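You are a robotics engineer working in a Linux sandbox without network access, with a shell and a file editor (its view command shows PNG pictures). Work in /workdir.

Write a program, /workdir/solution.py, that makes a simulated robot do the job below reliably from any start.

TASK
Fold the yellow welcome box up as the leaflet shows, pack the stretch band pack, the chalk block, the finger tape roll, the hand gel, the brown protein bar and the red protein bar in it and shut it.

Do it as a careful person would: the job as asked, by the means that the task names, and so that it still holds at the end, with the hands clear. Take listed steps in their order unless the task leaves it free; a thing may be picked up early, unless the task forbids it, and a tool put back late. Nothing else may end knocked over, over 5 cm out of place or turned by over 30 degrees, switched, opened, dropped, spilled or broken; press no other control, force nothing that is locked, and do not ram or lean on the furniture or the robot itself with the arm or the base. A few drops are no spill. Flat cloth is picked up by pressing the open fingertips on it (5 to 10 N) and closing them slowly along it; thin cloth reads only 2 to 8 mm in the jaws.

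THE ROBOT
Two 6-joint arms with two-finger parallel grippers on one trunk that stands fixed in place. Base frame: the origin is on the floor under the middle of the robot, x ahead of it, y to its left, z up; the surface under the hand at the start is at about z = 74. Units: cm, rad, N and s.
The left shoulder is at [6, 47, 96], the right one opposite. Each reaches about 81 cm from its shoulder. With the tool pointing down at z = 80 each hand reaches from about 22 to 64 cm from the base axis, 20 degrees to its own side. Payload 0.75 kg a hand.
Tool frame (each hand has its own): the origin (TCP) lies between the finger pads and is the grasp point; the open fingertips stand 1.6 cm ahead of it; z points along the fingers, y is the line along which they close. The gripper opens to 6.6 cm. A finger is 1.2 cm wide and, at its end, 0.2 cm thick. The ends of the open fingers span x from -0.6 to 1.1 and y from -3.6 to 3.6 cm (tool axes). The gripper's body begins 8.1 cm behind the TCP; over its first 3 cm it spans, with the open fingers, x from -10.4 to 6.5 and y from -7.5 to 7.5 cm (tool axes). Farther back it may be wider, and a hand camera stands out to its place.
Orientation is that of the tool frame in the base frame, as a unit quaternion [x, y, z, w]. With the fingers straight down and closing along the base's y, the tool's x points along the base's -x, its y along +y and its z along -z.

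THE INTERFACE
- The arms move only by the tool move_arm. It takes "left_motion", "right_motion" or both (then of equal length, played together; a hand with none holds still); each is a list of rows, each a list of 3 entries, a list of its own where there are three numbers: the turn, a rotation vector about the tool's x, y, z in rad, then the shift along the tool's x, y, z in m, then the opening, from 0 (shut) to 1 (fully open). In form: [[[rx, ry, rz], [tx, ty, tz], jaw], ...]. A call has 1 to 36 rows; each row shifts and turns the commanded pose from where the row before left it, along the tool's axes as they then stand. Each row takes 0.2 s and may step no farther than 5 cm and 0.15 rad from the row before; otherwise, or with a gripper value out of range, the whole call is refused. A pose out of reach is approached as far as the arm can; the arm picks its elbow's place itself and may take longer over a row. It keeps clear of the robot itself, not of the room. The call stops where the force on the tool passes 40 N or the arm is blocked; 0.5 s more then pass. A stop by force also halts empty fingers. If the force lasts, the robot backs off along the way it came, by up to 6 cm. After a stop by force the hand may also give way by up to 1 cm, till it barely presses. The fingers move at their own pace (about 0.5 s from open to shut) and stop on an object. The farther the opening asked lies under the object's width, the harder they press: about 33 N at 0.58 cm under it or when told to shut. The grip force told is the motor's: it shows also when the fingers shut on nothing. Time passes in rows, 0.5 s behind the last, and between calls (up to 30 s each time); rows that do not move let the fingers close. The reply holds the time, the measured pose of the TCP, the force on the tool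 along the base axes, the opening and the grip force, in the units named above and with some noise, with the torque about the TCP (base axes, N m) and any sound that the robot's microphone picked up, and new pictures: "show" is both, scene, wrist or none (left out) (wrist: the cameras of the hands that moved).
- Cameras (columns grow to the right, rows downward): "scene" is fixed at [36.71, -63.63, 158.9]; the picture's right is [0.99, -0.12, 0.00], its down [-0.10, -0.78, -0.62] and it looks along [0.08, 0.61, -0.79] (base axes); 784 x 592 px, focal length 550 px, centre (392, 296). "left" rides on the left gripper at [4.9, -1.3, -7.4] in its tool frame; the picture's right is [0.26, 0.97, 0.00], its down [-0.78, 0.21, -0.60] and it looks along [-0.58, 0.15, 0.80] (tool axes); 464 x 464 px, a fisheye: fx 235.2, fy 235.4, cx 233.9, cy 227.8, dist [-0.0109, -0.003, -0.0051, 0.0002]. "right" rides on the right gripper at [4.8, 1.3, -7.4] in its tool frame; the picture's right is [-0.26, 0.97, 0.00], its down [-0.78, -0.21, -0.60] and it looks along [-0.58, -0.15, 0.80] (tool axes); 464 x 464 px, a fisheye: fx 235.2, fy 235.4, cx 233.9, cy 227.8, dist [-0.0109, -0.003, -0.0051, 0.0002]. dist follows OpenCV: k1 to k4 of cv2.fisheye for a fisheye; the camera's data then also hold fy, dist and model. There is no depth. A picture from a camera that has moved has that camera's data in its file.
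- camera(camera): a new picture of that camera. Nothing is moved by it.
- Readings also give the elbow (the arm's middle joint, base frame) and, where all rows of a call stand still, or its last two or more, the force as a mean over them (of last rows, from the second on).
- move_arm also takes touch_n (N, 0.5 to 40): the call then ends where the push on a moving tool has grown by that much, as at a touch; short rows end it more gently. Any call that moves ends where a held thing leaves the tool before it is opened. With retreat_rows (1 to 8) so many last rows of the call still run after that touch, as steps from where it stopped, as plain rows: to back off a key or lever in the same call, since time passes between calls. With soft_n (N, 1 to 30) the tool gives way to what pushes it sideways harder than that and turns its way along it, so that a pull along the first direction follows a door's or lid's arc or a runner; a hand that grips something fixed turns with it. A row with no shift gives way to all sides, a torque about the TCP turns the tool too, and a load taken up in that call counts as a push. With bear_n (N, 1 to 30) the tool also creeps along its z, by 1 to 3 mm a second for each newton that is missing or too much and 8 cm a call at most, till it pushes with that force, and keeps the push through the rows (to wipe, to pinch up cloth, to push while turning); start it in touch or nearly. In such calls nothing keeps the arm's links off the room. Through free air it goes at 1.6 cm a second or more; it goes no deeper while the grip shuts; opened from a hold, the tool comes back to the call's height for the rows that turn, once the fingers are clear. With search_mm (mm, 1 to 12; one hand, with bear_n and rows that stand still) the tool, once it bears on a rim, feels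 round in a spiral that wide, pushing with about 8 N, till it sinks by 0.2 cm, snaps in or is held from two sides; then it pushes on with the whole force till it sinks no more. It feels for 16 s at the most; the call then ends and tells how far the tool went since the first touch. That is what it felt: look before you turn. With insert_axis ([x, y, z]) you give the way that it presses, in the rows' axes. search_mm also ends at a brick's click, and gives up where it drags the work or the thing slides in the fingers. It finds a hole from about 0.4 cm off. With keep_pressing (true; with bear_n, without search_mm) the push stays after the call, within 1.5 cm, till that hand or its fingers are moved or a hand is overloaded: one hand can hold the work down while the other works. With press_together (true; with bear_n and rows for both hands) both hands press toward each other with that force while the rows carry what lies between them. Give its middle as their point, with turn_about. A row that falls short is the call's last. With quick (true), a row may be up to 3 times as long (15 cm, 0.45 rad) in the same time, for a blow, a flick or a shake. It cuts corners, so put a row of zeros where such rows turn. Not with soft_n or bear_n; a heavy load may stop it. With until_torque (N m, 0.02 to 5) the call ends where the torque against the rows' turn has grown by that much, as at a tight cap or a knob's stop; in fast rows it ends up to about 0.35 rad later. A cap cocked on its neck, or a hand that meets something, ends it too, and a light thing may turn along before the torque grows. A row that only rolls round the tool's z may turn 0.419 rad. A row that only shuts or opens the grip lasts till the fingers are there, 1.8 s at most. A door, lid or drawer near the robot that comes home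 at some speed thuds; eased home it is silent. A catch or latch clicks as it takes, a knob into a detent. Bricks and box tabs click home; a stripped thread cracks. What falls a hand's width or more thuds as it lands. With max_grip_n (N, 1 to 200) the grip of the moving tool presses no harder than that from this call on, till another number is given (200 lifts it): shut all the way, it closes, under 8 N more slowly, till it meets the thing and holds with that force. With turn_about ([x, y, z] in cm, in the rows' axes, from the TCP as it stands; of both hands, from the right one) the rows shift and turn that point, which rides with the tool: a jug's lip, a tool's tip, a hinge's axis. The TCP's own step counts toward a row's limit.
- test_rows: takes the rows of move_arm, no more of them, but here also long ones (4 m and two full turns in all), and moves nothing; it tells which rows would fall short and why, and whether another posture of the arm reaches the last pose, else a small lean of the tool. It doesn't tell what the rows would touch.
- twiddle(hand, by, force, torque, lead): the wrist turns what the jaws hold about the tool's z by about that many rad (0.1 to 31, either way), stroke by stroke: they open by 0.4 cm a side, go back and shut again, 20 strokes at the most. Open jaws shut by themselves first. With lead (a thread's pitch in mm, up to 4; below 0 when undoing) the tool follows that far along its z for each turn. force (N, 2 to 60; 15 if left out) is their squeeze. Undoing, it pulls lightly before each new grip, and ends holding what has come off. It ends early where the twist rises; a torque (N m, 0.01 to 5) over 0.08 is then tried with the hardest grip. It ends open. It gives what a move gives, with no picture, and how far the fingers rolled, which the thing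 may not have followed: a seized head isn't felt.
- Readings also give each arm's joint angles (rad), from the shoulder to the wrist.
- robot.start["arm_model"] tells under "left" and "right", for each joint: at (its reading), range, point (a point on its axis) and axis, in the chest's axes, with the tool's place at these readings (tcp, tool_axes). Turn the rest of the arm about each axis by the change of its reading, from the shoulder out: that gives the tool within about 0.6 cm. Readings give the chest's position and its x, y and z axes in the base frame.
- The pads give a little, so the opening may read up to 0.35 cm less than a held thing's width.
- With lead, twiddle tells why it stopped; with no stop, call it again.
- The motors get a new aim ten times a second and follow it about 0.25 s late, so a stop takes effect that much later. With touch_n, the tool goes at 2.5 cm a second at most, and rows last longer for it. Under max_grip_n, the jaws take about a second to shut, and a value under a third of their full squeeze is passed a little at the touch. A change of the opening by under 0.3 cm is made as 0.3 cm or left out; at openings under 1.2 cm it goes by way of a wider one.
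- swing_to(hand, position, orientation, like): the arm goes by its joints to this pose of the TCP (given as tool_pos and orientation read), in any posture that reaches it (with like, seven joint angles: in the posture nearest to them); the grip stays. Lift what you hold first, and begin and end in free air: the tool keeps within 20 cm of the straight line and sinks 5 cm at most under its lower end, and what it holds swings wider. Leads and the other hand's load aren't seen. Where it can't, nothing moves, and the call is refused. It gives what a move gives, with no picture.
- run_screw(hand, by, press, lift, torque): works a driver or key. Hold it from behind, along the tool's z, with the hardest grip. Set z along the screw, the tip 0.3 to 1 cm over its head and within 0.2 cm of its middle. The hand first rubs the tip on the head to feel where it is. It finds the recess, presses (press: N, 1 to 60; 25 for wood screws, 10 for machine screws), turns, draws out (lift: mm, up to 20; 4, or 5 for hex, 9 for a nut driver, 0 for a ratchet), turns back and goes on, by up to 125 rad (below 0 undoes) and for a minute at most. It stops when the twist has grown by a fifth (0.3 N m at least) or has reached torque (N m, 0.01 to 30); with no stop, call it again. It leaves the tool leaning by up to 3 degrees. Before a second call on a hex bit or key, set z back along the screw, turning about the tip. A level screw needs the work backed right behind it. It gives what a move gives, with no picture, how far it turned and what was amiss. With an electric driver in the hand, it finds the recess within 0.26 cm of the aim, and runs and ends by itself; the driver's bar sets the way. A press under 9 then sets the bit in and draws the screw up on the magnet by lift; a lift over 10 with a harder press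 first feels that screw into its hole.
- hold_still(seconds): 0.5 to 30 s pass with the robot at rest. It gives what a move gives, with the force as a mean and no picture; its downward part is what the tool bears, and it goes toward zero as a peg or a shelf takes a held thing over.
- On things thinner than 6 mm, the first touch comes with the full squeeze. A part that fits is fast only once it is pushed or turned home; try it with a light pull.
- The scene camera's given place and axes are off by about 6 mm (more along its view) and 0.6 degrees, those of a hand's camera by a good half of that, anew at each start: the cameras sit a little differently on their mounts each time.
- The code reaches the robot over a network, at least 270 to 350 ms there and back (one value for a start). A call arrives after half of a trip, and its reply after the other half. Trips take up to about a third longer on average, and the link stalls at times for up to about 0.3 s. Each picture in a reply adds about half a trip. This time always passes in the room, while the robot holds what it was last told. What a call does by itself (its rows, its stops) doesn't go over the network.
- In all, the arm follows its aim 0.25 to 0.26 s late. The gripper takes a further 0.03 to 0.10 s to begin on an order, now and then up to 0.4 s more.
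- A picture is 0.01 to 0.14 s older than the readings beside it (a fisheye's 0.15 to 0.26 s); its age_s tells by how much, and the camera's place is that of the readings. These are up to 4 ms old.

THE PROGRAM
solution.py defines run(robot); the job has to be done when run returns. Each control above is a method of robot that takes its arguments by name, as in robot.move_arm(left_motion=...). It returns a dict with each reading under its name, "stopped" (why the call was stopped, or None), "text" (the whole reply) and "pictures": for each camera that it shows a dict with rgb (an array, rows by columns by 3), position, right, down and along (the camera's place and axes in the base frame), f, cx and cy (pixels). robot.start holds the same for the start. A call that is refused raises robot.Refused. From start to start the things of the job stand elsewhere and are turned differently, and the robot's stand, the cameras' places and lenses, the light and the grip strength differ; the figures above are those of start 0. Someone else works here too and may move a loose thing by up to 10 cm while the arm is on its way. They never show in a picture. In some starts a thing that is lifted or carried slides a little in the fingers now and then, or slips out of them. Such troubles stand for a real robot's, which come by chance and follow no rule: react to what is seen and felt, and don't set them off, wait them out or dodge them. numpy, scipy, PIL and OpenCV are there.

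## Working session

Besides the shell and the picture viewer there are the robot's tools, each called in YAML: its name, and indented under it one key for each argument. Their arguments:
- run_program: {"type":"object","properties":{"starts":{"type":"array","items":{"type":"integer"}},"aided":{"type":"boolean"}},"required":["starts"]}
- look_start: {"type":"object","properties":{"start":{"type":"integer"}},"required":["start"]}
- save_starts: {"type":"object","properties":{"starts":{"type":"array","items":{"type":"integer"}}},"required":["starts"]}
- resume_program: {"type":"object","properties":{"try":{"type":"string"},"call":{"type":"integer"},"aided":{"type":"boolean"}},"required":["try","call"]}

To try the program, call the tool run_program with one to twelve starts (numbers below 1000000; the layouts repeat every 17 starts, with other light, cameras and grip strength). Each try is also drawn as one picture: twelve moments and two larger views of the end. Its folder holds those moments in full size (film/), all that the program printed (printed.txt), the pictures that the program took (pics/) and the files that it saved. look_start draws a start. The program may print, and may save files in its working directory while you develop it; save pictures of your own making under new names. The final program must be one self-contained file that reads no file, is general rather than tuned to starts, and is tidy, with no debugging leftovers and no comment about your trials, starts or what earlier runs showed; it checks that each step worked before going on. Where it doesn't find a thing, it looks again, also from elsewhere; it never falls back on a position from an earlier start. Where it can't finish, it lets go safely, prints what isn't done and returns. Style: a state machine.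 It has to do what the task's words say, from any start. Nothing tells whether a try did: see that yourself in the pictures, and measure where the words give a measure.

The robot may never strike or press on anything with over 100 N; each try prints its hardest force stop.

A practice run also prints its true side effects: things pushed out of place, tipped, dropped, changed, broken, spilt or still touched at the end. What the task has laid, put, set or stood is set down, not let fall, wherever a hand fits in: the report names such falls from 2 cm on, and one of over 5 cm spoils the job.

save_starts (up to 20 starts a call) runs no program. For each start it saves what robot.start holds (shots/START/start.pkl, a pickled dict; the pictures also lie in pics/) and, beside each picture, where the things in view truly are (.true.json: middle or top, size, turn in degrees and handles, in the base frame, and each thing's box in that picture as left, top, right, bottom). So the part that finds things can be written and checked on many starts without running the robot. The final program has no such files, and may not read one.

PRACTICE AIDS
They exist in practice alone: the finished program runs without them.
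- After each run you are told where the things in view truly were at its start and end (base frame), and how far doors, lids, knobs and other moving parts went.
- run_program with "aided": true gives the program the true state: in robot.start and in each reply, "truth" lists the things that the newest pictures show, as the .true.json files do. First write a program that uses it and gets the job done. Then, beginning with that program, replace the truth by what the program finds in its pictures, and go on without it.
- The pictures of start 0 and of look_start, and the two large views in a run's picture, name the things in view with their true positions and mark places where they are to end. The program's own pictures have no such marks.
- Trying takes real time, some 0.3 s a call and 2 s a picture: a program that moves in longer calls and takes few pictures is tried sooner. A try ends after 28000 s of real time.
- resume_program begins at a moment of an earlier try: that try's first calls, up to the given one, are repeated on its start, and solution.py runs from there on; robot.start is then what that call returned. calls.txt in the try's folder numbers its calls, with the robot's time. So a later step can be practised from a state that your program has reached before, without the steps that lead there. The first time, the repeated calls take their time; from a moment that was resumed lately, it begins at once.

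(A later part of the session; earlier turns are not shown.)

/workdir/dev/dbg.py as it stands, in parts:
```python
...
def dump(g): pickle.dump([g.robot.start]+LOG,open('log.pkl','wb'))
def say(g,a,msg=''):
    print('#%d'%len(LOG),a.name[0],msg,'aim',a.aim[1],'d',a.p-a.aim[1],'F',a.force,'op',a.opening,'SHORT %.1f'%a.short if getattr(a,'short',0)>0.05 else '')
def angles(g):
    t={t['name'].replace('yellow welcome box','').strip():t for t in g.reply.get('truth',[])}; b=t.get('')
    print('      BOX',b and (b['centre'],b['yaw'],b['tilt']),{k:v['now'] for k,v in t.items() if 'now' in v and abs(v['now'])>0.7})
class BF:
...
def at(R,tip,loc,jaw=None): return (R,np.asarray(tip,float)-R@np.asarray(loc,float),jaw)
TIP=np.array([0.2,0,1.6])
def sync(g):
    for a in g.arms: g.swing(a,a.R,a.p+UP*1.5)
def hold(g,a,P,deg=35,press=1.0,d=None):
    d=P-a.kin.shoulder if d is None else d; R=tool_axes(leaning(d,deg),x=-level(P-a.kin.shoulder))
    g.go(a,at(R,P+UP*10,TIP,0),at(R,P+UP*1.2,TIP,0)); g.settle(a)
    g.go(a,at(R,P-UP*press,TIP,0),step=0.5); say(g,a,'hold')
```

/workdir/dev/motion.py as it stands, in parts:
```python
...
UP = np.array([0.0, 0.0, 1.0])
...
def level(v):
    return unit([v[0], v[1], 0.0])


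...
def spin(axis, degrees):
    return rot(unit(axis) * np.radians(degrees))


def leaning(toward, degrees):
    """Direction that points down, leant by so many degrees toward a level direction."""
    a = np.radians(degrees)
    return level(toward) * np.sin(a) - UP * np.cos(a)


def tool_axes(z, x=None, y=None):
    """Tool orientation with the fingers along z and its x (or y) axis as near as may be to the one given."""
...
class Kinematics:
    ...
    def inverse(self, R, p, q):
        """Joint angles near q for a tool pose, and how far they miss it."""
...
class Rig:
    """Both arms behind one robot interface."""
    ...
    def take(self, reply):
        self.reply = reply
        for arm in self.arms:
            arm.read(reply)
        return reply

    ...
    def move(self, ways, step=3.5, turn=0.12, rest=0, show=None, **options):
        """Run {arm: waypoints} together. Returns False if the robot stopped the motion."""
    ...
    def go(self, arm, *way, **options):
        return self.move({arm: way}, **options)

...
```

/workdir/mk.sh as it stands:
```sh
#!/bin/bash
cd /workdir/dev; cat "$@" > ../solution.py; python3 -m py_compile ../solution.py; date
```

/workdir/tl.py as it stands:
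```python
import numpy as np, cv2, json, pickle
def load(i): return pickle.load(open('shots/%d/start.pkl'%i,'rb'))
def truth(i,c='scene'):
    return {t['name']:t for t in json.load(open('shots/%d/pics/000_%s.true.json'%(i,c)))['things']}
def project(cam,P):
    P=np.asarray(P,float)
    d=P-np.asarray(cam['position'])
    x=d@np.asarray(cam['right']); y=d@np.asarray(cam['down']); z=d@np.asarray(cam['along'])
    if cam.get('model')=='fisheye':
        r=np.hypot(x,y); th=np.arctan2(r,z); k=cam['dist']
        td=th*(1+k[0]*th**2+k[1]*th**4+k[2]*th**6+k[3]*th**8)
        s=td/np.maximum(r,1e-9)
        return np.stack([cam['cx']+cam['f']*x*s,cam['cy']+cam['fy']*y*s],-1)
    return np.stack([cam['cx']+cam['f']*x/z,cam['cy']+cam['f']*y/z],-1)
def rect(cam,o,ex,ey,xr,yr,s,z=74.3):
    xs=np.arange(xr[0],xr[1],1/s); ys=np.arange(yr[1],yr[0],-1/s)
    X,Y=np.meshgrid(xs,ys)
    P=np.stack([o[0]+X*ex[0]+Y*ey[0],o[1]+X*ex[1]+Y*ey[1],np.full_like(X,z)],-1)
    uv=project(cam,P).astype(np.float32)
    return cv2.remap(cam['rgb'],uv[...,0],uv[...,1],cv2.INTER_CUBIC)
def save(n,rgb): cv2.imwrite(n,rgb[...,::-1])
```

run_program:
  starts: [0]
  aided: true

```text
start 0: the program ran to its end; ended at 62 s after 32 calls; force stops 0; side effects: wb box is still touched; picture: runs/006_start0/film.png
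truly, at the start (base frame, cm): yellow welcome box middle [43.5, -4.7, 74.1], turned 175.0 degrees; stretch band pack middle [49.8, 33.3, 75.0], turned 0.0 degrees; yellow welcome box inside top [43.4, -4.9, 74.3], turned 175.0 degrees; chalk block middle [46.4, 23.7, 75.1], turned -64.0 degrees; finger tape roll middle [63.5, 34.5, 75.2], turned -74.0 degrees; hand gel middle [57.1, 26.1, 75.0], turned -20.0 degrees; brown protein bar middle [32.9, 22.7, 74.9], turned -3.0 degrees; red protein bar middle [36.6, 33.2, 74.9], turned -24.0 degrees; yellow welcome box right side middle [30.1, -3.5, 74.1], turned to 0.0 degrees (shut 90.0, open 0.0); yellow welcome box right front ear middle [31.2, 7.7, 74.1], turned to -0.0 degrees (shut 90.0, open 0.0); yellow welcome box right back ear middle [29.1, -14.7, 74.1], turned to 0.0 degrees (shut 90.0, open 0.0); yellow welcome box front wall middle [44.6, 6.6, 74.1], turned to -0.0 degrees (shut 90.0, open 0.0); yellow welcome box wall top middle [44.8, 9.7, 74.1], turned to -0.0 degrees (shut 90.0, open 0.0); small yellow plate middle [56.5, 40.5, 78.6], turned 0.0 degrees; medium green plate middle [56.5, 44.9, 79.6], turned 0.0 degrees; yellow welcome box inner wall middle [45.1, 12.7, 74.1], turned to -0.0 degrees (shut 90.0, open 0.0)
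truly, at the end (base frame, cm): yellow welcome box middle [44.4, -5.3, 74.1], turned 171.0 degrees; stretch band pack middle [49.8, 33.3, 75.0], turned 0.0 degrees; yellow welcome box inside top [44.3, -5.5, 74.3], turned 171.0 degrees; chalk block middle [46.4, 23.7, 75.1], turned -64.0 degrees; finger tape roll middle [63.5, 34.5, 75.2], turned -74.0 degrees; hand gel middle [57.1, 26.1, 75.0], turned -20.0 degrees; brown protein bar middle [32.9, 22.7, 74.9], turned -3.0 degrees; red protein bar middle [36.6, 33.2, 74.9], turned -24.0 degrees; yellow welcome box right back ear middle [29.4, -14.4, 74.2], turned to 0.4 degrees (shut 90.0, open 0.0); yellow welcome box right side middle [31.1, -3.3, 74.2], turned to 0.1 degrees (shut 90.0, open 0.0); yellow welcome box right lid wing middle [28.8, -25.9, 74.2], turned to 0.1 degrees (shut 90.0, open 0.0); yellow welcome box front wall middle [46.1, 6.0, 74.1], turned to 0.0 degrees (shut 90.0, open 0.0); yellow welcome box right front ear middle [32.8, 7.8, 74.2], turned to 0.0 degrees (shut 90.0, open 0.0); yellow welcome box wall top middle [46.5, 9.1, 74.2], turned to -0.0 degrees (shut 90.0, open 0.0); yellow welcome box back wall middle [42.7, -16.6, 74.1], turned to 0.0 degrees (shut 90.0, open 0.0); yellow welcome box inner wall middle [47.0, 12.1, 74.2], turned to -0.0 degrees (shut 90.0, open 0.0)
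truly, parts that move: yellow welcome box right side turns from 90 (shut) to 0 (open) degrees: 0 at the start, 0 to 0.1 on the way, 0.1 at the end; yellow welcome box right front ear turns from 90 (shut) to 0 (open) degrees: -0 at the start, -0 to -0 on the way, 0 at the end; yellow welcome box right back ear turns from 90 (shut) to 0 (open) degrees: 0 at the start, 0 to 5.7 on the way, 0.4 at the end; yellow welcome box front wall turns from 90 (shut) to 0 (open) degrees: -0 at the start, -0 to -0 on the way, 0 at the end; yellow welcome box wall top turns from 90 (shut) to 0 (open) degrees: -0 at the start, -0 to -0 on the way, -0 at the end; yellow welcome box inner wall turns from 90 (shut) to 0 (open) degrees: -0 at the start, -0 to -0 on the way, -0 at the end; yellow welcome box right lid wing turns from 90 (shut) to 0 (open) degrees: 0 at the start, 0 to 0.1 on the way, 0.1 at the end; yellow welcome box back wall turns from 90 (shut) to 0 (open) degrees: -0 at the start, -0 to -0 on the way, 0 at the end
[ 0.11 -0.28  0.  ] F [-3.7 -9.  10. ] op 6.59 
      BOX ([43.9, -5.4, 74.1], 174.0, 0) {}
#15 r (-14.2, 0) aim [ 28.85 -16.05  77.27] d [ 0.25 -0.56  0.01] F [ -5.9 -11.6  11.2] op 6.59 
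      BOX ([44.0, -5.3, 74.1], 174.0, 0) {}
#16 r (-13.8, 0) aim [ 28.89 -15.65  77.27] d [ 0.32 -0.65  0.  ] F [ -8.4 -15.9  15.7] op 6.59 
      BOX ([44.1, -5.2, 74.1], 173.0, 0) {}
#17 r (-13.7, 0.3) aim [ 28.9  -15.55  77.57] d [ 0.38 -0.68 -0.28] F [-1.6 -8.4  0.2] op 6.6 
      BOX ([44.2, -5.2, 74.1], 173.0, 0) {}
#18 r (-13.6, 0.7) aim [ 28.91 -15.45  77.97] d [ 0.24 -0.62 -0.5 ] F [ 0.4 -6.8 -5.4] op 6.6 
      BOX ([44.2, -5.2, 74.1], 172.0, 0) {'right back ear': 2.2}
#19 r (-13.4, 1.2) aim [ 28.92 -15.26  78.47] d [ 0.19 -0.74 -0.59] F [-1.2 -7.5 -4.3] op 6.6 
      BOX ([44.2, -5.2, 74.1], 172.0, 0) {'right back ear': 5.7}
#20 r (-12.5, 1.5) aim [ 29.   -14.36  78.77] d [-0.16  0.01 -0.14] F [-0.8 -1.5 -3.3] op 6.6 
      BOX ([44.3, -5.2, 74.1], 171.0, 0) {}
#21 r (-11, 2.5) aim [ 29.13 -12.86  79.77] d [-0.03 -0.05 -0.17] F [-1.  -1.1 -2.8] op 6.6 
      BOX ([44.3, -5.2, 74.1], 171.0, 0) {}
#22 r (-9.5, 3.5) aim [ 29.26 -11.37  80.77] d [-0.06 -0.13 -0.13] F [ 0.1 -1.5 -4.5] op 6.6 
      BOX ([44.3, -5.2, 74.1], 171.0, 0) {}
#23 r (-8.3, 4) aim [ 29.37 -10.17  81.27] d [-0.17 -0.08 -0.06] F [-3.4 -4.4 -0.3] op 6.6 
      BOX ([44.4, -5.2, 74.1], 171.0, 0) {}
#24 r (-16, 4) aim [ 28.7  -17.85  81.27] d [0.17 0.05 0.07] F [ 3.   3.2 -3.3] op 6.6 
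      BOX ([44.4, -5.2, 74.1], 171.0, 0) {}
#25 r (-9.5, 3.5) aim [ 29.26 -11.37  80.77] d [-0.01 -0.01 -0.01] F [-2.3 -4.4  1.8] op 6.6 
      BOX ([44.4, -5.2, 74.1], 171.0, 0) {}
#26 r (-7, 3.3) aim [29.48 -8.88 80.57] d [-0.07  0.02 -0.05] F [-3.2 -5.1  2.3] op 6.6 
      BOX ([44.4, -5.3, 74.1], 171.0, 0) {}
#27 r (-16, 4) aim [ 28.7  -17.85  81.27] d [0.16 0.08 0.01] F [ 3.1  3.2 -3.2] op 6.6 
      BOX ([44.4, -5.3, 74.1], 171.0, 0) {}
#28 r (-9.5, 3.5) aim [ 29.26 -11.37  80.77] d [-0.03 -0.06 -0.01] F [-2.8 -3.4  0.6] op 6.6 
      BOX ([44.4, -5.3, 74.1], 171.0, 0) {}
#29 r (-6, 2.5) aim [29.57 -7.88 79.77] d [ 0.02 -0.09 -0.02] F [-2.2 -4.2  2.7] op 6.6 
      BOX ([44.4, -5.3, 74.1], 171.0, 0) {}
#30 r (-9.5, 3.5) aim [ 29.26 -11.37  80.77] d [0.02 0.14 0.03] F [ 3.5  4.8 -3.7] op 6.6 
      BOX ([44.4, -5.3, 74.1], 171.0, 0) {}
#31 r (-16, 4) aim [ 28.7  -17.85  81.27] d [0.14 0.13 0.09] F [ 3.8  3.7 -4.5] op 6.6 
      BOX ([44.4, -5.3, 74.1], 171.0, 0) {}
      BOX ([44.4, -5.3, 74.1], 171.0, 0) {}
```

```bash
cd /workdir; head -16 runs/006_start0/printed.txt | cut -c1-150; cat > crop.py <<'EOF'
import sys,cv2,numpy as np,glob,os
d=sorted(glob.glob('runs/%s*'%sys.argv[1]))[-1]; cam=sys.argv[2]; x0,y0,x1,y1=map(int,sys.argv[3].split(',')); s=float(sys.argv[4]); cols=int(sys.argv[5])
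fs=sorted(glob.glob(d+'/pics/*_%s.png'%cam)); ims=[]
for i in sys.argv[6].split(','):
    f=fs[int(i)]; im=cv2.resize(cv2.imread(f)[y0:y1,x0:x1],None,fx=s,fy=s,interpolation=cv2.INTER_CUBIC)
    im=(255*(im/255.)**0.8).astype(np.uint8); cv2.putText(im,os.path.basename(f)[:-4],(4,14),0,0.5,(255,255,255),1); ims.append(im)
while len(ims)%cols: ims.append(np.zeros_like(ims[0]))
cv2.imwrite('v/a.png',np.vstack([np.hstack(ims[k:k+cols]) for k in range(0,len(ims),cols)]))
EOF
python3 crop.py 006 right 110,120,260,270 2.5 4 1,3,4,5,6,7,8,9
```

```text
#3 r  aim [ 28.76 -17.15  92.44] d [0.26 0.02 0.18] F [ 4.5  3.1 -1.5] op 6.6 
#7 l hold aim [39.26 -1.74 74.73] d [ 0.44 -0.5   1.31] F [-4.6  8.2 11.9] op 0.0 
#8 r  aim [ 28.76 -17.15  78.44] d [ 0.38 -0.    0.5 ] F [1.2 0.8 2.7] op 6.6 
#10 r  aim [ 28.76 -17.15  78.44] d [-0.2   0.05 -0.15] F [ 3.6  3.3 -5.4] op 6.6 
#11 r  aim [ 28.76 -17.15  77.04] d [-0.11 -0.01  0.23] F [-7.1 -9.8 15.7] op 6.58 
      BOX ([43.8, -5.3, 74.1], 174.0, 0) {}
table -0.1780054073024644
#12 r (-15.3, 0) aim [ 28.76 -17.15  77.27] d [ 0.01 -0.02  0.  ] F [ 0.1  0.2 -1.4] op 6.58 
      BOX ([43.8, -5.3, 74.1], 174.0, 0) {}
#13 r (-15, 0) aim [ 28.79 -16.85  77.27] d [-0.01 -0.02  0.08] F [-2.3 -3.2  3. ] op 6.6 
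      BOX ([43.9, -5.4, 74.1], 174.0, 0) {}
#14 r (-14.6, 0) aim [ 28.82 -16.45  77.27] d [ 0.11 -0.28  0.  ] F [-3.7 -9.  10. ] op 6.59 
      BOX ([43.9, -5.4, 74.1], 174.0, 0) {}
#15 r (-14.2, 0) aim [ 28.85 -16.05  77.27] d [ 0.25 -0.56  0.01] F [ -5.9 -11.6  11.2] op 6.59 
      BOX ([44.0, -5.3, 74.1], 174.0, 0) {}
#16 r (-13.8, 0) aim [ 28.89 -15.65  77.27] d [ 0.32 -0.65  0.  ] F [ -8.4 -15.9  15.7] op 6.59 
```

View /workdir/v/a.png

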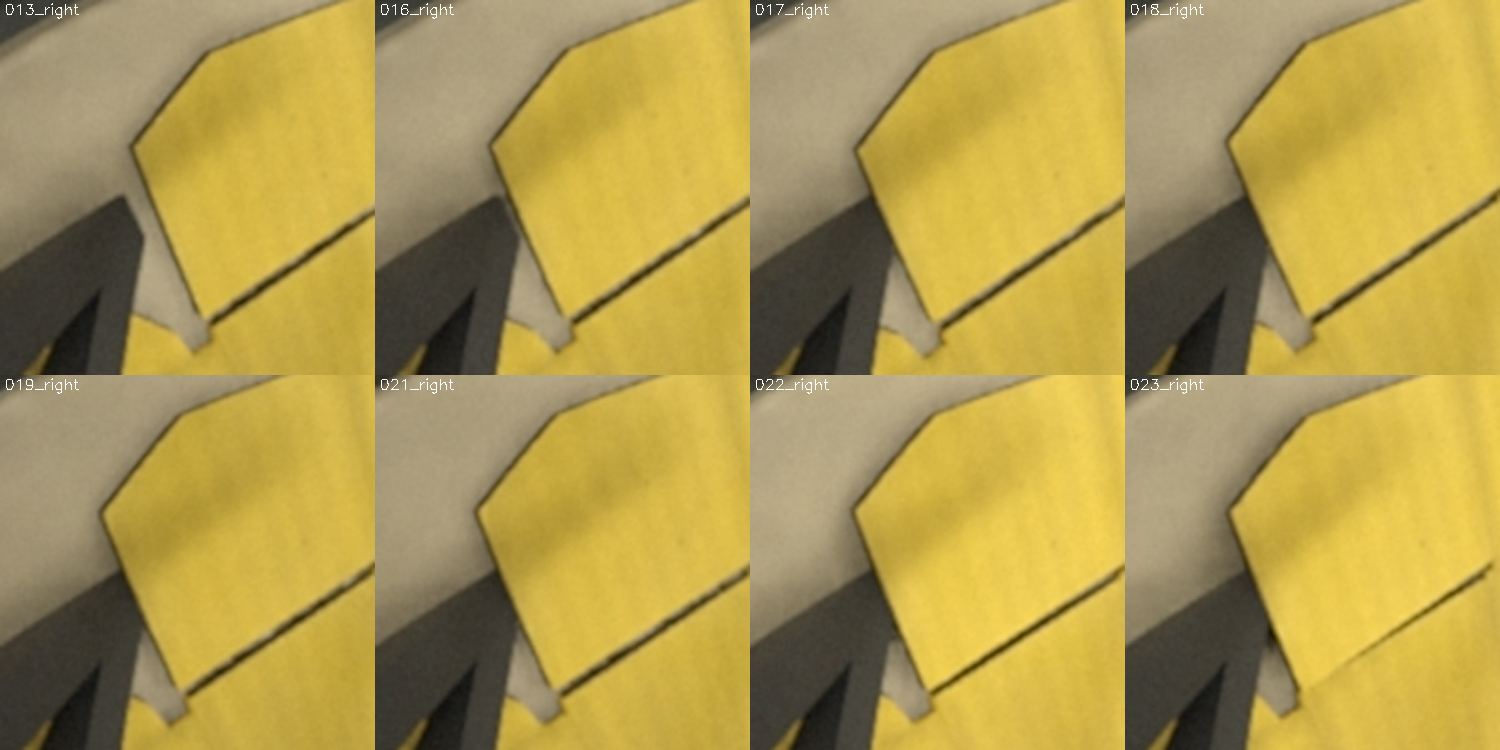

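```bash
cd /workdir; cat > dev/e2.py <<'EOF'
def run(robot):
    g=Rig(robot); B=BF(g); sync(g); a=g.right
    R=tool_axes(leaning(B.v,55),x=-B.u); L=[0.2,-3.45,1.6]
    g.go(a,at(R,B(-13.6,-15.3,15),L,1))
    hold(g,g.left,B(-13.4,3,0.3),press=1.5,deg=30)
    g.go(a,at(R,B(-13.6,-15.3,1),L),show='wrist'); B=BF(g)
    g.go(a,at(R,B(-13.6,-15.0,-0.4),L),step=0.4); say(g,a)
    z0=(a.p+a.R@L)[2]-74; print('table',z0)
    for v,z in [(-15,0.1),(-14.2,0.1),(-13.6,0.1),(-13.2,.3),(-13,.8),(-12.8,1.2),(-12,1.4),(-11,2.5),(-9.5,3.5),(-8.3,4),(-16,4)]:
        g.go(a,at(R,B(-13.6,v,z+z0),L),step=0.3 if v>-16 else 2,show='wrist'); say(g,a,(v,z)); angles(g)
    for v,z in [(-7,3.3),(-16,4),(-6,2.5),(-16,4)]:
        g.go(a,at(R,B(-13.6,v,z+z0),L),step=1,show='wrist'); say(g,a,(v,z)); angles(g)
    g.go(a,(None,None,None),rest=30,show='both'); angles(g)
    dump(g)
EOF
./mk.sh motion.py dbg.py e2.py
```

```text
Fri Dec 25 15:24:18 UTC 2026
```

run_program:
  starts: [0]
  aided: true

```text
start 0: the program ran to its end; ended at 56 s after 25 calls; force stops 0; side effects: wb box right side is still touched; picture: runs/007_start0/film.png
truly, at the start (base frame, cm): yellow welcome box middle [43.5, -4.7, 74.1], turned 175.0 degrees; stretch band pack middle [49.8, 33.3, 75.0], turned 0.0 degrees; yellow welcome box inside top [43.4, -4.9, 74.3], turned 175.0 degrees; chalk block middle [46.4, 23.7, 75.1], turned -64.0 degrees; finger tape roll middle [63.5, 34.5, 75.2], turned -74.0 degrees; hand gel middle [57.1, 26.1, 75.0], turned -20.0 degrees; brown protein bar middle [32.9, 22.7, 74.9], turned -3.0 degrees; red protein bar middle [36.6, 33.2, 74.9], turned -24.0 degrees; yellow welcome box right side middle [30.1, -3.5, 74.1], turned to 0.0 degrees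 (shut 90.0, open 0.0); yellow welcome box right front ear middle [31.2, 7.7, 74.1], turned to -0.0 degrees (shut 90.0, open 0.0); yellow welcome box right back ear middle [29.1, -14.7, 74.1], turned to 0.0 degrees (shut 90.0, open 0.0); yellow welcome box front wall middle [44.6, 6.6, 74.1], turned to -0.0 degrees (shut 90.0, open 0.0); yellow welcome box wall top middle [44.8, 9.7, 74.1], turned to -0.0 degrees (shut 90.0, open 0.0); small yellow plate middle [56.5, 40.5, 78.6], turned 0.0 degrees; medium green plate middle [56.5, 44.9, 79.6], turned 0.0 degrees; yellow welcome box inner wall middle [45.1, 12.7, 74.1], turned to -0.0 degrees (shut 90.0, open 0.0)
truly, at the end (base frame, cm): yellow welcome box middle [45.7, 0.3, 74.1], turned -175.0 degrees; stretch band pack middle [49.8, 33.3, 75.0], turned 0.0 degrees; yellow welcome box inside top [45.8, 0.1, 74.3], turned -175.0 degrees; chalk block middle [46.5, 24.1, 75.1], turned -68.0 degrees; finger tape roll middle [63.5, 34.5, 75.2], turned -74.0 degrees; hand gel middle [57.1, 26.1, 75.0], turned -20.0 degrees; brown protein bar middle [32.9, 22.7, 74.9], turned -3.0 degrees; red protein bar middle [36.6, 33.2, 74.9], turned -24.0 degrees; yellow welcome box right side middle [32.4, -0.9, 74.1], turned to -0.1 degrees (shut 90.0, open 0.0); yellow welcome box right lid wing middle [35.5, -23.4, 74.2], turned to 0.0 degrees (shut 90.0, open 0.0); yellow welcome box right back ear middle [33.4, -11.7, 75.6], turned to 30.6 degrees (shut 90.0, open 0.0); yellow welcome box right front ear middle [31.4, 10.3, 74.2], turned to 1.6 degrees (shut 90.0, open 0.0); yellow welcome box front wall middle [44.7, 11.7, 74.2], turned to 0.1 degrees (shut 90.0, open 0.0); yellow welcome box back wall middle [46.8,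 -11.1, 74.1], turned to 0.0 degrees (shut 90.0, open 0.0); yellow welcome box lid middle [47.7, -22.0, 74.2], turned to -0.0 degrees (shut 90.0, open 0.0); yellow welcome box wall top middle [44.4, 14.7, 74.2], turned to -0.0 degrees (shut 90.0, open 0.0)
truly, parts that move: yellow welcome box right side turns from 90 (shut) to 0 (open) degrees: 0 at the start, -0.1 to 0 on the way, -0.1 at the end; yellow welcome box right front ear turns from 90 (shut) to 0 (open) degrees: -0 at the start, -0 to 1.7 on the way, 1.6 at the end; yellow welcome box right back ear turns from 90 (shut) to 0 (open) degrees: 0 at the start, -0.1 to 76.7 on the way, 30.6 at the end; yellow welcome box front wall turns from 90 (shut) to 0 (open) degrees: -0 at the start, -0 to 0.1 on the way, 0.1 at the end; yellow welcome box wall top turns from 90 (shut) to 0 (open) degrees: -0 at the start, -0 to -0 on the way, -0 at the end; yellow welcome box inner wall turns from 90 (shut) to 0 (open) degrees: -0 at the start, -0 to -0 on the way, -0 at the end; yellow welcome box right lid wing turns from 90 (shut) to 0 (open) degrees: 0 at the start, 0 to 0 on the way, 0 at the end; yellow welcome box back wall turns from 90 (shut) to 0 (open) degrees: -0 at the start, -0 to 0.1 on the way, 0 at the end
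266
#10 r (-15, 0.1) aim [ 29.4  -18.91  77.57] d [ 0.1   0.05 -0.02] F [-0.9  0.4 -4.8] op 6.6 
      BOX ([44.0, -5.8, 74.2], 175.0, 0) {}
#11 r (-14.2, 0.1) aim [ 29.47 -18.11  77.57] d [ 0.13 -0.13  0.06] F [-3.3 -4.2  3.7] op 6.59 
      BOX ([44.0, -5.8, 74.2], 175.0, 0) {}
#12 r (-13.6, 0.1) aim [ 29.52 -17.51  77.57] d [ 0.12 -0.71  0.02] F [ -9.  -16.1  15.5] op 6.55 
      BOX ([44.0, -5.8, 74.2], 175.0, 0) {}
#13 r (-13.2, 0.3) aim [ 29.56 -17.12  77.77] d [ 0.16 -1.04 -0.16] F [ -7.8 -18.9   8.6] op 6.6 
      BOX ([44.0, -5.8, 74.2], 175.0, 0) {}
#14 r (-13, 0.8) aim [ 29.58 -16.92  78.27] d [ 0.19 -1.2  -0.65] F [ -4.8 -13.4  -3.4] op 6.6 
      BOX ([44.0, -5.8, 74.2], 175.0, 0) {}
#15 r (-12.8, 1.2) aim [ 29.59 -16.72  78.67] d [ 0.41 -1.34 -0.84] F [ -4.2 -15.4  -4.4] op 6.6 
      BOX ([44.1, -5.7, 74.2], 175.0, 0) {'right back ear': 1.9}
#16 r (-12, 1.4) aim [ 29.66 -15.92  78.87] d [ 0.75 -2.01 -1.06] F [ -3.8 -19.8  -4.5] op 6.6 
      BOX ([44.3, -5.4, 74.2], 176.0, 0) {'right back ear': 1.7}
#17 r (-11, 2.5) aim [ 29.75 -14.92  79.97] d [ 1.39 -2.27 -0.83] F [ -2.8 -23.8   0.7] op 6.6 
      BOX ([44.7, -4.6, 74.2], 178.0, 0) {'right back ear': 14.4}
#18 r (-9.5, 3.5) aim [ 29.88 -13.43  80.97] d [ 2.03 -1.94  0.37] F [ -5.9 -26.6  16.2] op 6.58 
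      BOX ([45.0, -3.3, 74.1], 179.0, 0) {'right back ear': 38.0}
#19 r (-8.3, 4) aim [ 29.99 -12.23  81.47] d [1.81 0.08 1.89] F [-0.1 -5.5 10.7] op 6.48 
      BOX ([45.0, -3.3, 74.1], 179.0, 0) {'right back ear': 76.7}
#20 r (-16, 4) aim [ 29.31 -19.91  81.47] d [0.3  0.13 0.03] F [ 4.3  2.1 -4.4] op 6.6 
      BOX ([44.9, -3.7, 74.1], 179.0, 0) {'right back ear': 37.5, 'right front ear': 0.8}
#21 r (-7, 3.3) aim [ 30.1  -10.94  80.77] d [ 2.3  -2.46 -0.04] F [ -5.3 -28.5  16.4] op 6.6 
      BOX ([45.9, 0.4, 74.2], -175.0, 0) {'right back ear': 31.7, 'right front ear': 1.7}
#22 r (-16, 4) aim [ 29.31 -19.91  81.47] d [0.24 0.1  0.04] F [ 3.5  2.3 -5.5] op 6.6 
      BOX ([45.8, 0.3, 74.1], -175.0, 0) {'right back ear': 37.5, 'right front ear': 1.6}
#23 r (-6, 2.5) aim [30.19 -9.94 79.97] d [-0.03  0.01  0.18] F [-3.  -4.4  2.4] op 6.6 
      BOX ([45.8, 0.4, 74.1], -175.0, 0) {'right back ear': 30.6, 'right front ear': 1.6}
#24 r (-16, 4) aim [ 29.31 -19.91  81.47] d [0.26 0.13 0.  ] F [ 2.9  2.  -5.6] op 6.6 
      BOX ([45.8, 0.3, 74.1], -175.0, 0) {'right back ear': 30.6, 'right front ear': 1.6}
      BOX ([45.7, 0.3, 74.1], -175.0, 0) {'right back ear': 30.6, 'right front ear': 1.6}
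```

```bash
cd /workdir; cat > dev/e2.py <<'EOF'
def run(robot):
    print([k for k in robot.start if 'left' not in k and 'right' not in k])
    g=Rig(robot); B=BF(g); a=g.right
    for x in g.arms: g.go(x,(None,x.p+UP*4,None))
    sync(g)
    hold(g,g.left,B(-13.4,5,0.3),press=1.5,deg=30)
    R=tool_axes(leaning(B.v,30),y=B.u)
    if R[:,0]@B.v>0: R=tool_axes(leaning(B.v,30),y=-B.u)
    g.go(a,at(R,B(-13.6,-17,7),TIP,0),show='wrist'); B=BF(g); angles(g)
    def pt(th,r=4.3):
        t=np.radians(th); n=np.array([-np.sin(t),-np.cos(t)])*0.5
        return B(-13.4,-8.31-r*np.cos(t)+n[0],0.15+r*np.sin(t)+n[1])
    g.go(a,at(R,B(-13.4,-16,1.2),TIP),at(R,B(-13.4,-12.5,1.2),TIP),step=1,show='wrist'); angles(g)
    for top in (60,75,90,105,120,135,150,165):
        g.go(a,*[at(R,pt(t),TIP) for t in np.arange(30,top+1,7.5)],step=1,show='wrist'); say(g,a,top); angles(g)
        g.go(a,*[at(R,pt(t),TIP) for t in np.arange(top,29,-7.5)],at(R,B(-13.4,-13,1.2),TIP),step=1,show='wrist'); angles(g)
    g.go(a,(None,None,None),rest=34,show='wrist'); angles(g)
    robot.hold_still(seconds=30)
    g.go(a,(None,None,None),show='both'); angles(g)
    dump(g)
EOF
./mk.sh motion.py dbg.py e2.py
```

```text
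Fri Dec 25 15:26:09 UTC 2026
```

resume_program:
  try: "007_start0"
  call: 20
  aided: true

```text
start 0: the program ran to its end; ended at 151 s after 28 calls; force stops 0; side effects: wb box right side is still touched; picture: runs/008_start0/film.png
truly, at the start (base frame, cm): yellow welcome box middle [43.5, -4.7, 74.1], turned 175.0 degrees; stretch band pack middle [49.8, 33.3, 75.0], turned 0.0 degrees; yellow welcome box inside top [43.4, -4.9, 74.3], turned 175.0 degrees; chalk block middle [46.4, 23.7, 75.1], turned -64.0 degrees; finger tape roll middle [63.5, 34.5, 75.2], turned -74.0 degrees; hand gel middle [57.1, 26.1, 75.0], turned -20.0 degrees; brown protein bar middle [32.9, 22.7, 74.9], turned -3.0 degrees; red protein bar middle [36.6, 33.2, 74.9], turned -24.0 degrees; yellow welcome box right side middle [30.1, -3.5, 74.1], turned to 0.0 degrees (shut 90.0, open 0.0); yellow welcome box right front ear middle [31.2, 7.7, 74.1], turned to -0.0 degrees (shut 90.0, open 0.0); yellow welcome box right back ear middle [29.1, -14.7, 74.1], turned to 0.0 degrees (shut 90.0, open 0.0); yellow welcome box front wall middle [44.6, 6.6, 74.1], turned to -0.0 degrees (shut 90.0, open 0.0); yellow welcome box wall top middle [44.8, 9.7, 74.1], turned to -0.0 degrees (shut 90.0, open 0.0); small yellow plate middle [56.5, 40.5, 78.6], turned 0.0 degrees; medium green plate middle [56.5, 44.9, 79.6], turned 0.0 degrees; yellow welcome box inner wall middle [45.1, 12.7, 74.1], turned to -0.0 degrees (shut 90.0, open 0.0)
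truly, at the end (base frame, cm): yellow welcome box middle [45.5, -5.1, 74.2], turned 179.0 degrees; stretch band pack middle [49.8, 33.3, 75.0], turned 0.0 degrees; yellow welcome box inside top [45.5, -5.3, 74.3], turned 179.0 degrees; chalk block middle [46.4, 23.7, 75.1], turned -64.0 degrees; finger tape roll middle [63.5, 34.5, 75.2], turned -74.0 degrees; hand gel middle [57.1, 26.1, 75.0], turned -20.0 degrees; brown protein bar middle [32.9, 22.7, 74.9], turned -3.0 degrees; red protein bar middle [36.6, 33.2, 74.9], turned -24.0 degrees; yellow welcome box right back ear middle [31.9, -13.4, 77.1], turned to 85.1 degrees (shut 90.0, open 0.0); yellow welcome box right side middle [32.1, -4.9, 74.1], turned to -0.1 degrees (shut 90.0, open 0.0); yellow welcome box right front ear middle [32.4, 6.4, 74.2], turned to 0.8 degrees (shut 90.0, open 0.0); yellow welcome box right lid wing middle [32.7, -27.5, 74.2], turned to 0.0 degrees (shut 90.0, open 0.0); yellow welcome box back wall middle [45.3, -16.6, 74.2], turned to -0.0 degrees (shut 90.0, open 0.0); yellow welcome box front wall middle [45.8, 6.3, 74.2], turned to 0.0 degrees (shut 90.0, open 0.0); yellow welcome box lid middle [45.0, -27.5, 74.2], turned to 0.0 degrees (shut 90.0, open 0.0); yellow welcome box wall top middle [45.8, 9.4, 74.2], turned to -0.0 degrees (shut 90.0, open 0.0)
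truly, parts that move: yellow welcome box right side turns from 90 (shut) to 0 (open) degrees: 0 at the start, -0.1 to 0 on the way, -0.1 at the end; yellow welcome box right front ear turns from 90 (shut) to 0 (open) degrees: -0 at the start, -0 to 0.8 on the way, 0.8 at the end; yellow welcome box right back ear turns from 90 (shut) to 0 (open) degrees: 0 at the start, -0.1 to 158.2 on the way, 85.1 at the end; yellow welcome box front wall turns from 90 (shut) to 0 (open) degrees: -0 at the start, -0 to -0 on the way, 0 at the end; yellow welcome box wall top turns from 90 (shut) to 0 (open) degrees: -0 at the start, -0 to -0 on the way, -0 at the end; yellow welcome box inner wall turns from 90 (shut) to 0 (open) degrees: -0 at the start, -0 to -0 on the way, -0 at the end; yellow welcome box right lid wing turns from 90 (shut) to 0 (open) degrees: 0 at the start, 0 to 0 on the way, 0 at the end; yellow welcome box back wall turns from 90 (shut) to 0 (open) degrees: -0 at the start, -0 to 0.1 on the way, -0 at the end
20.7] op 0.0 
      BOX ([45.4, -4.9, 74.2], 179.0, 0) {'right front ear': 0.8, 'right back ear': 37.2}
      BOX ([45.4, -4.9, 74.2], 179.0, 0) {'right back ear': 42.4, 'right front ear': 0.8}
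#10 r 60 aim [ 31.8  -16.18  79.11] d [ 0.03 -0.03 -0.11] F [-0.8 -2.2 -5.1] op 0.0 
      BOX ([45.4, -5.0, 74.2], 179.0, 0) {'right back ear': 63.7, 'right front ear': 0.8}
      BOX ([45.4, -5.0, 74.2], 179.0, 0) {'right back ear': 37.5, 'right front ear': 0.8}
#12 r 75 aim [ 31.82 -15.2   79.66] d [ 0.   -0.1  -0.01] F [ 0.7 -0.6 -5. ] op 0.0 
      BOX ([45.4, -5.0, 74.2], 179.0, 0) {'right back ear': 73.6, 'right front ear': 0.8}
      BOX ([45.4, -5.0, 74.2], 179.0, 0) {'right back ear': 39.0, 'right front ear': 0.8}
#14 r 90 aim [ 31.84 -14.1   79.94] d [ 0.01 -0.11 -0.04] F [-4.2 -4.2  1.8] op 0.0 
      BOX ([45.4, -5.0, 74.2], 179.0, 0) {'right back ear': 86.2, 'right front ear': 0.8}
      BOX ([45.4, -5.0, 74.2], 179.0, 0) {'right back ear': 43.9, 'right front ear': 0.8}
#16 r 105 aim [ 31.86 -12.97  79.92] d [ 0.1  -0.15  0.07] F [-4.1 -4.7  1.8] op 0.0 
      BOX ([45.4, -5.0, 74.2], 179.0, 0) {'right back ear': 99.6, 'right front ear': 0.8}
      BOX ([45.4, -5.0, 74.2], 179.0, 0) {'right back ear': 50.6, 'right front ear': 0.8}
#18 r 120 aim [ 31.88 -11.88  79.61] d [ 0.06 -0.16  0.12] F [-3.6 -4.4  2.1] op 0.0 
      BOX ([45.5, -5.0, 74.2], 179.0, 0) {'right back ear': 113.2, 'right front ear': 0.8}
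      BOX ([45.5, -5.0, 74.2], 179.0, 0) {'right back ear': 58.2, 'right front ear': 0.8}
#20 r 135 aim [ 31.89 -10.91  79.03] d [ 0.12 -0.04  0.05] F [-2.8 -5.   3.7] op 0.0 
      BOX ([45.5, -5.0, 74.2], 179.0, 0) {'right back ear': 129.2, 'right front ear': 0.8}
      BOX ([45.5, -5.1, 74.2], 179.0, 0) {'right back ear': 67.0, 'right front ear': 0.8}
#22 r 150 aim [ 31.91 -10.13  78.22] d [ 0.12 -0.05  0.08] F [-2.9 -5.   2.6] op 0.0 
      BOX ([45.5, -5.1, 74.2], 179.0, 0) {'right back ear': 142.9, 'right front ear': 0.8}
      BOX ([45.5, -5.1, 74.2], 179.0, 0) {'right back ear': 75.8, 'right front ear': 0.8}
#24 r 165 aim [31.92 -9.58 77.23] d [ 0.08 -0.    0.17] F [-2.9 -4.6  3.6] op 0.0 
      BOX ([45.5, -5.1, 74.2], 179.0, 0) {'right back ear': 158.2, 'right front ear': 0.8}
      BOX ([45.5, -5.1, 74.2], 179.0, 0) {'right back ear': 85.1, 'right front ear': 0.8}
      BOX ([45.5, -5.1, 74.2], 179.0, 0) {'right back ear': 85.1, 'right front ear': 0.8}
      BOX ([45.5, -5.1, 74.2], 179.0, 0) {'right back ear': 85.1, 'right front ear': 0.8}
```

```bash
cd /workdir; cat > dev/e2.py <<'EOF'
def run(robot):
    g=Rig(robot); sync(g); a=g.right; b=g.left
    g.go(a,(tool_axes(-UP,x=[-1,0,0]),[38,-8,92],1))
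    along=np.array([-0.58,0.15,0.80]); cam=np.array([4.9,-1.3,-7.4])
    R=tool_axes(leaning([0,-1,0],50),x=-UP); 
    g.go(b,(R,np.array([38,16,97])-R@cam,1))
    for roll,jaw in ((0,1),(90,1),(90,0),(0,0)):
        g.go(a,(spin(UP,roll)@tool_axes(-UP,x=[-1,0,0]),[38,-8,92],jaw),rest=4)
        g.take(robot.camera(camera='left')) if 0 else None
        g.move({b:[(None,None,None)],a:[(None,None,None)]},show='both')
    dump(g)
EOF
./mk.sh motion.py dbg.py e2.py
```

```text
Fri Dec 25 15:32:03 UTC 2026
```

run_program:
  starts: [3]
  aided: true

```text
start 3: the program ran to its end; ended at 26 s after 12 calls; force stops 0; side effects: none; picture: runs/009_start3/film.png
truly, at the start (base frame, cm): yellow welcome box middle [48.1, -2.6, 74.1], turned -173.0 degrees; stretch band pack middle [48.2, 34.0, 75.0], turned -4.0 degrees; yellow welcome box inside top [48.2, -2.8, 74.3], turned -173.0 degrees; chalk block middle [46.3, 25.7, 75.1], turned -90.0 degrees; finger tape roll middle [58.4, 33.1, 75.2], turned -111.0 degrees; hand gel middle [54.7, 25.3, 75.0], turned 11.0 degrees; brown protein bar middle [35.7, 26.8, 74.9], turned 11.0 degrees; red protein bar middle [36.2, 33.7, 74.9], turned -3.0 degrees; yellow welcome box right front ear middle [33.4, 6.9, 74.1], turned to -0.0 degrees (shut 90.0, open 0.0); yellow welcome box right side middle [34.8, -4.3, 74.1], turned to 0.0 degrees (shut 90.0, open 0.0); yellow welcome box right back ear middle [36.3, -15.5, 74.1], turned to 0.0 degrees (shut 90.0, open 0.0); yellow welcome box front wall middle [46.7, 8.7, 74.1], turned to -0.0 degrees (shut 90.0, open 0.0); yellow welcome box wall top middle [46.3, 11.8, 74.1], turned to -0.0 degrees (shut 90.0, open 0.0); yellow welcome box inner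 wall middle [45.9, 14.8, 74.1], turned to -0.0 degrees (shut 90.0, open 0.0); small yellow plate middle [56.5, 40.5, 78.6], turned 0.0 degrees; medium green plate middle [56.5, 44.9, 79.6], turned 0.0 degrees
truly, at the end (base frame, cm): yellow welcome box middle [48.1, -2.6, 74.1], turned -173.0 degrees; stretch band pack middle [48.2, 34.0, 75.0], turned -4.0 degrees; yellow welcome box inside top [48.2, -2.8, 74.3], turned -173.0 degrees; chalk block middle [46.3, 25.7, 75.1], turned -90.0 degrees; finger tape roll middle [58.4, 33.1, 75.2], turned -111.0 degrees; hand gel middle [54.7, 25.3, 75.0], turned 11.0 degrees; brown protein bar middle [35.7, 26.8, 74.9], turned 11.0 degrees; red protein bar middle [36.2, 33.7, 74.9], turned -3.0 degrees; yellow welcome box right side middle [34.8, -4.3, 74.1], turned to 0.0 degrees (shut 90.0, open 0.0); yellow welcome box right back ear middle [36.3, -15.5, 74.1], turned to 0.0 degrees (shut 90.0, open 0.0); yellow welcome box back wall middle [49.6, -13.9, 74.1], turned to -0.0 degrees (shut 90.0, open 0.0); yellow welcome box right front ear middle [33.4, 6.9, 74.1], turned to -0.0 degrees (shut 90.0, open 0.0); yellow welcome box front wall middle [46.7, 8.7, 74.1], turned to -0.0 degrees (shut 90.0, open 0.0); yellow welcome box wall top middle [46.3, 11.8, 74.1], turned to -0.0 degrees (shut 90.0, open 0.0); yellow welcome box inner wall middle [45.9, 14.8, 74.1], turned to -0.0 degrees (shut 90.0, open 0.0); yellow welcome box right lid wing middle [38.7, -26.6, 74.1], turned to 0.0 degrees (shut 90.0, open 0.0)
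truly, parts that move: yellow welcome box right front ear turns from 90 (shut) to 0 (open) degrees: -0 at the start, -0 to -0 on the way, -0 at the end; yellow welcome box right side turns from 90 (shut) to 0 (open) degrees: 0 at the start, 0 to 0 on the way, 0 at the end; yellow welcome box right back ear turns from 90 (shut) to 0 (open) degrees: 0 at the start, 0 to 0 on the way, 0 at the end; yellow welcome box front wall turns from 90 (shut) to 0 (open) degrees: -0 at the start, -0 to -0 on the way, -0 at the end; yellow welcome box wall top turns from 90 (shut) to 0 (open) degrees: -0 at the start, -0 to -0 on the way, -0 at the end; yellow welcome box inner wall turns from 90 (shut) to 0 (open) degrees: -0 at the start, -0 to -0 on the way, -0 at the end; yellow welcome box back wall turns from 90 (shut) to 0 (open) degrees: -0 at the start, -0 to -0 on the way, -0 at the end; yellow welcome box right lid wing turns from 90 (shut) to 0 (open) degrees: 0 at the start, 0 to 0 on the way, 0 at the end
```

```bash
cd /workdir; cat > an3.py <<'EOF'
from tl import *
from scipy.spatial.transform import Rotation
L=[r for r in pickle.load(open('runs/009_start3/log.pkl','rb'))[1:] if 'left' in r.get('pictures',{})]
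ims=[]
for k,r in enumerate(L):
    R=Rotation.from_quat(r['right_orientation']).as_matrix(); p=np.array(r['right_tool_pos']); cam=r['pictures']['left']
    ax=0 if k in(0,3) else 1
    off=np.zeros(3); 
    if k==0: off=R[:,1]*3.3
    s=18; X,Zz=np.meshgrid(np.arange(-12,9,1/s),np.arange(-22,4,1/s))
    P=p+off+X[...,None]*R[:,ax]+Zz[...,None]*R[:,2]
    uv=project(cam,P).astype(np.float32)
    im=cv2.remap(cam['rgb'],uv[...,0],uv[...,1],cv2.INTER_CUBIC); im=(255*(im/255.)**0.5).astype(np.uint8)
    for x in range(-12,9,2):
        cv2.line(im,(int((x+12)*s),0),(int((x+12)*s),500),(255,0,0) if x==0 else (0,200,200),1) if x%4==0 else 0; cv2.putText(im,str(x),(int((x+12)*s),460),0,0.4,(255,0,0))
    for z in range(-22,4,2):
        cv2.line(im,(0,int((z+22)*s)),(400,int((z+22)*s)),(255,0,0) if z==0 else (0,200,200),1) if z%4==0 else 0; cv2.putText(im,str(z),(2,int((z+22)*s)),0,0.4,(255,0,0))
    ims.append(im)
save('v/a.png',np.hstack(ims))
EOF
python3 an3.py
```

```text
(no output)
```

View /workdir/v/a.png

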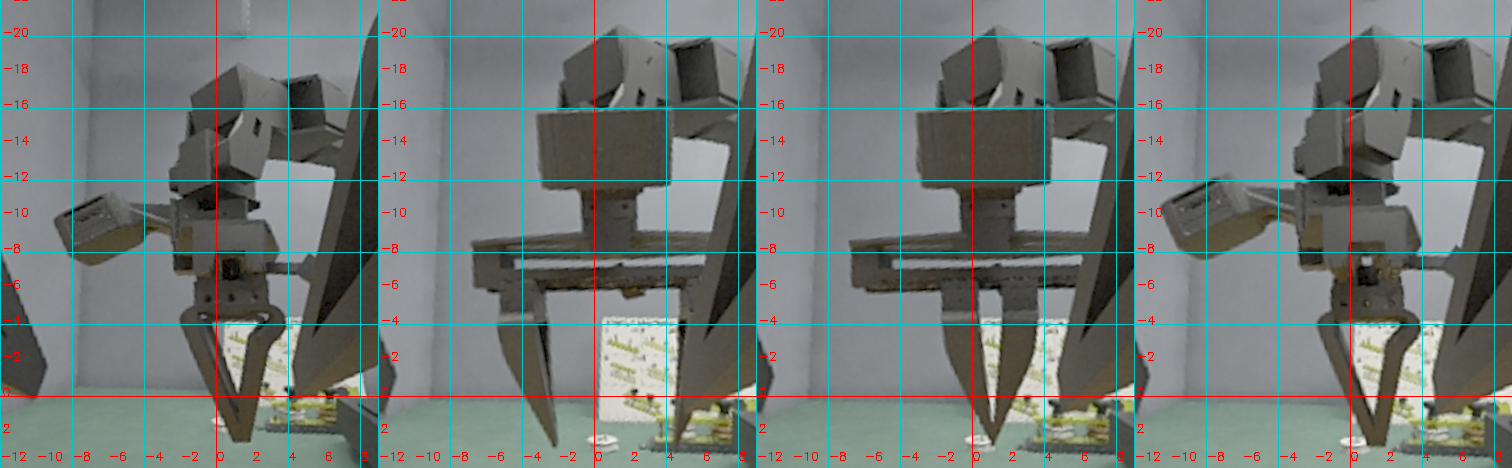

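```bash
cd /workdir; cat > dev/prim0.py <<'EOF'

class BF:
    def __init__(s,g=None,o=None,yaw=None):
        if g is not None:
            T={t['name'].replace('yellow welcome box','').strip():t for t in g.reply['truth']}
            b=T['']; o=b['centre']; yaw=b['yaw']+180
        s.yaw=(yaw+180)%360-180; a=np.radians(yaw)
        s.o=np.array([o[0],o[1],74.0]); s.u=np.array([np.cos(a),np.sin(a),0]); s.v=np.array([-np.sin(a),np.cos(a),0])
    def __call__(s,u,v,z=0): return s.o+u*s.u+v*s.v+z*UP
def look(g,a=None):
    g.go(a or g.right,(None,None,None),show='scene'); angles(g); return BF(g)
def feasible(a,R,pts,loc=TIP):
    for P in pts:
        q,e=a.kin.inverse(R,P-R@loc,a.q)
        if e>0.02 or q[1]>1.14: return False
    return True
def pick(a,cands,pts,loc=TIP):
    for R in cands:
        if feasible(a,R,pts,loc): return R
    print('NOT FEASIBLE'); return R
def holdR(a,pts,least=0,x=None):
    d=level(pts[0]-a.kin.shoulder)
    return pick(a,[tool_axes(leaning(d,t),x=-d if x is None else x) for t in range(least,50,5)],pts)
def lift(g,a,dz=9): g.go(a,(None,a.aim[1]+UP*dz,None))
def park(g,a):
    s=1 if a.name=='left' else -1
    p=np.array([33,s*24,92.]); R=tool_axes(-UP,x=-level(p-a.kin.shoulder))
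    g.go(a,(None,[*a.aim[1][:2],max(a.aim[1][2],86)],None),(R,p,None))
def drag(g,o,yaw,pl,pr):
    for k in range(3):
        B=look(g); W=BF(o=o,yaw=yaw)
        if np.linalg.norm(B.o-W.o)<1.0 and abs(B.yaw-W.yaw)<3: return B
        P={g.left:pl,g.right:pr}
        R={a:holdR(a,[B(*P[a],0),W(*P[a],0)],least=10) for a in P}
        g.move({a:[at(R[a],B(*P[a],9),TIP,0),at(R[a],B(*P[a],1.2),TIP,0)] for a in P})
        g.move({a:[at(R[a],B(*P[a],-0.1),TIP,0)] for a in P},step=0.5)
        for a in P: say(g,a,'drag')
        N=12; F=[BF(o=B.o+(W.o-B.o)*t,yaw=B.yaw+(W.yaw-B.yaw)*t) for t in np.linspace(0,1,N+1)[1:]]
        g.move({a:[at(R[a],f(*P[a],-0.1),TIP,0) for f in F] for a in P},step=2)
        for a in P: say(g,a,'dragged')
        g.move({a:[(None,a.aim[1]+UP*9,None)] for a in P})
    return look(g)
def hold(g,a,P,least=20,press=1.3,x=None):
    R=holdR(a,[P],least,x)
    g.go(a,at(R,P+UP*10,TIP,0),at(R,P+UP*1.2,TIP,0))
    g.go(a,at(R,P-UP*press,TIP,0),step=0.5); say(g,a,'hold')
def crease(g,a,H,n,L,lean=10,top=178,verbose=True):
    """H point on hinge (table level), n inward direction."""
    t=np.cross(n,UP); out=level(H-a.kin.shoulder); t=t*np.sign(t@out)
    P=lambda r,z: H+n*r+UP*z
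    R=pick(a,[tool_axes(-UP+n*np.tan(np.radians(lean))+t*np.tan(np.radians(b)),x=-t) for b in range(0,50,5)],[P(-L-1.5,0),P(L,0),P(0,L)])
    print('z',R[:,2])
    tip=lambda r,z: at(R,P(r,z),TIP,0)
    g.go(a,tip(-L-1.0,10),tip(-L-1.0,1.0))
    g.go(a,tip(-L-0.9,-0.4),step=0.4); say(g,a,'table')
    z0=(a.p+a.R@TIP)[2]-74; print('z0',z0)
    sh='wrist' if verbose else None
    g.go(a,tip(-L-0.9,z0+0.1),tip(-L+0.3,z0+0.1),step=0.3,show=sh); say(g,a,'edge'); angles(g)
    r=L-0.3
    for ths in ([5,10,15],[20,25,30],[37,45,52,60,67]):
        g.go(a,*[tip(-r*np.cos(np.radians(th)),z0+0.1+r*np.sin(np.radians(th))) for th in ths],step=0.5,show=sh); say(g,a,ths[-1]); angles(g)
    g.go(a,tip(-L*0.6,L*1.1),tip(-L-1.5,L*0.9),tip(-L-1.5,1.5),step=1.5,show=sh); say(g,a,'back'); angles(g)
    def arc(th):
        c,s=np.cos(np.radians(th)),np.sin(np.radians(th))
        if th<=90: return tip(-L*c-0.6,z0+0.15+L*s-1.1)
        r=L-1.1
        return tip(-r*c-0.4*s,z0+0.15+r*s-0.2*c)
    g.go(a,*[arc(th) for th in np.arange(25,91,8)],step=0.8,show=sh); say(g,a,90); angles(g)
    g.go(a,*[arc(th) for th in np.linspace(97,top,11)],step=0.8,show=sh); say(g,a,top); angles(g)
    g.go(a,*[arc(th) for th in np.linspace(top-10,95,7)],tip(-2.5,L-1),tip(-2.5,L+4),step=1.2,show=sh); say(g,a,'done'); angles(g)
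EOF
cat > dev/e2.py <<'EOF'
def run(robot):
    g=Rig(robot); sync(g); L,Rr=g.left,g.right
    park(g,Rr)
    B=drag(g,[42,-5],-18,(-3,12),(0,-22))
    hold(g,L,B(-3,-1,0.3),least=25); B=look(g)
    crease(g,Rr,B(10.65,-1),-B.u,5.5)
    lift(g,L); park(g,L); B=look(g)
    hold(g,Rr,B(3,1,0.3),least=20); B=look(g)
    crease(g,L,B(-10.65,1),B.u,5.5)
    lift(g,Rr); look(g)
    dump(g)
EOF
./mk.sh motion.py dbg.py prim0.py e2.py
```

```text
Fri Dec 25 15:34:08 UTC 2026
```

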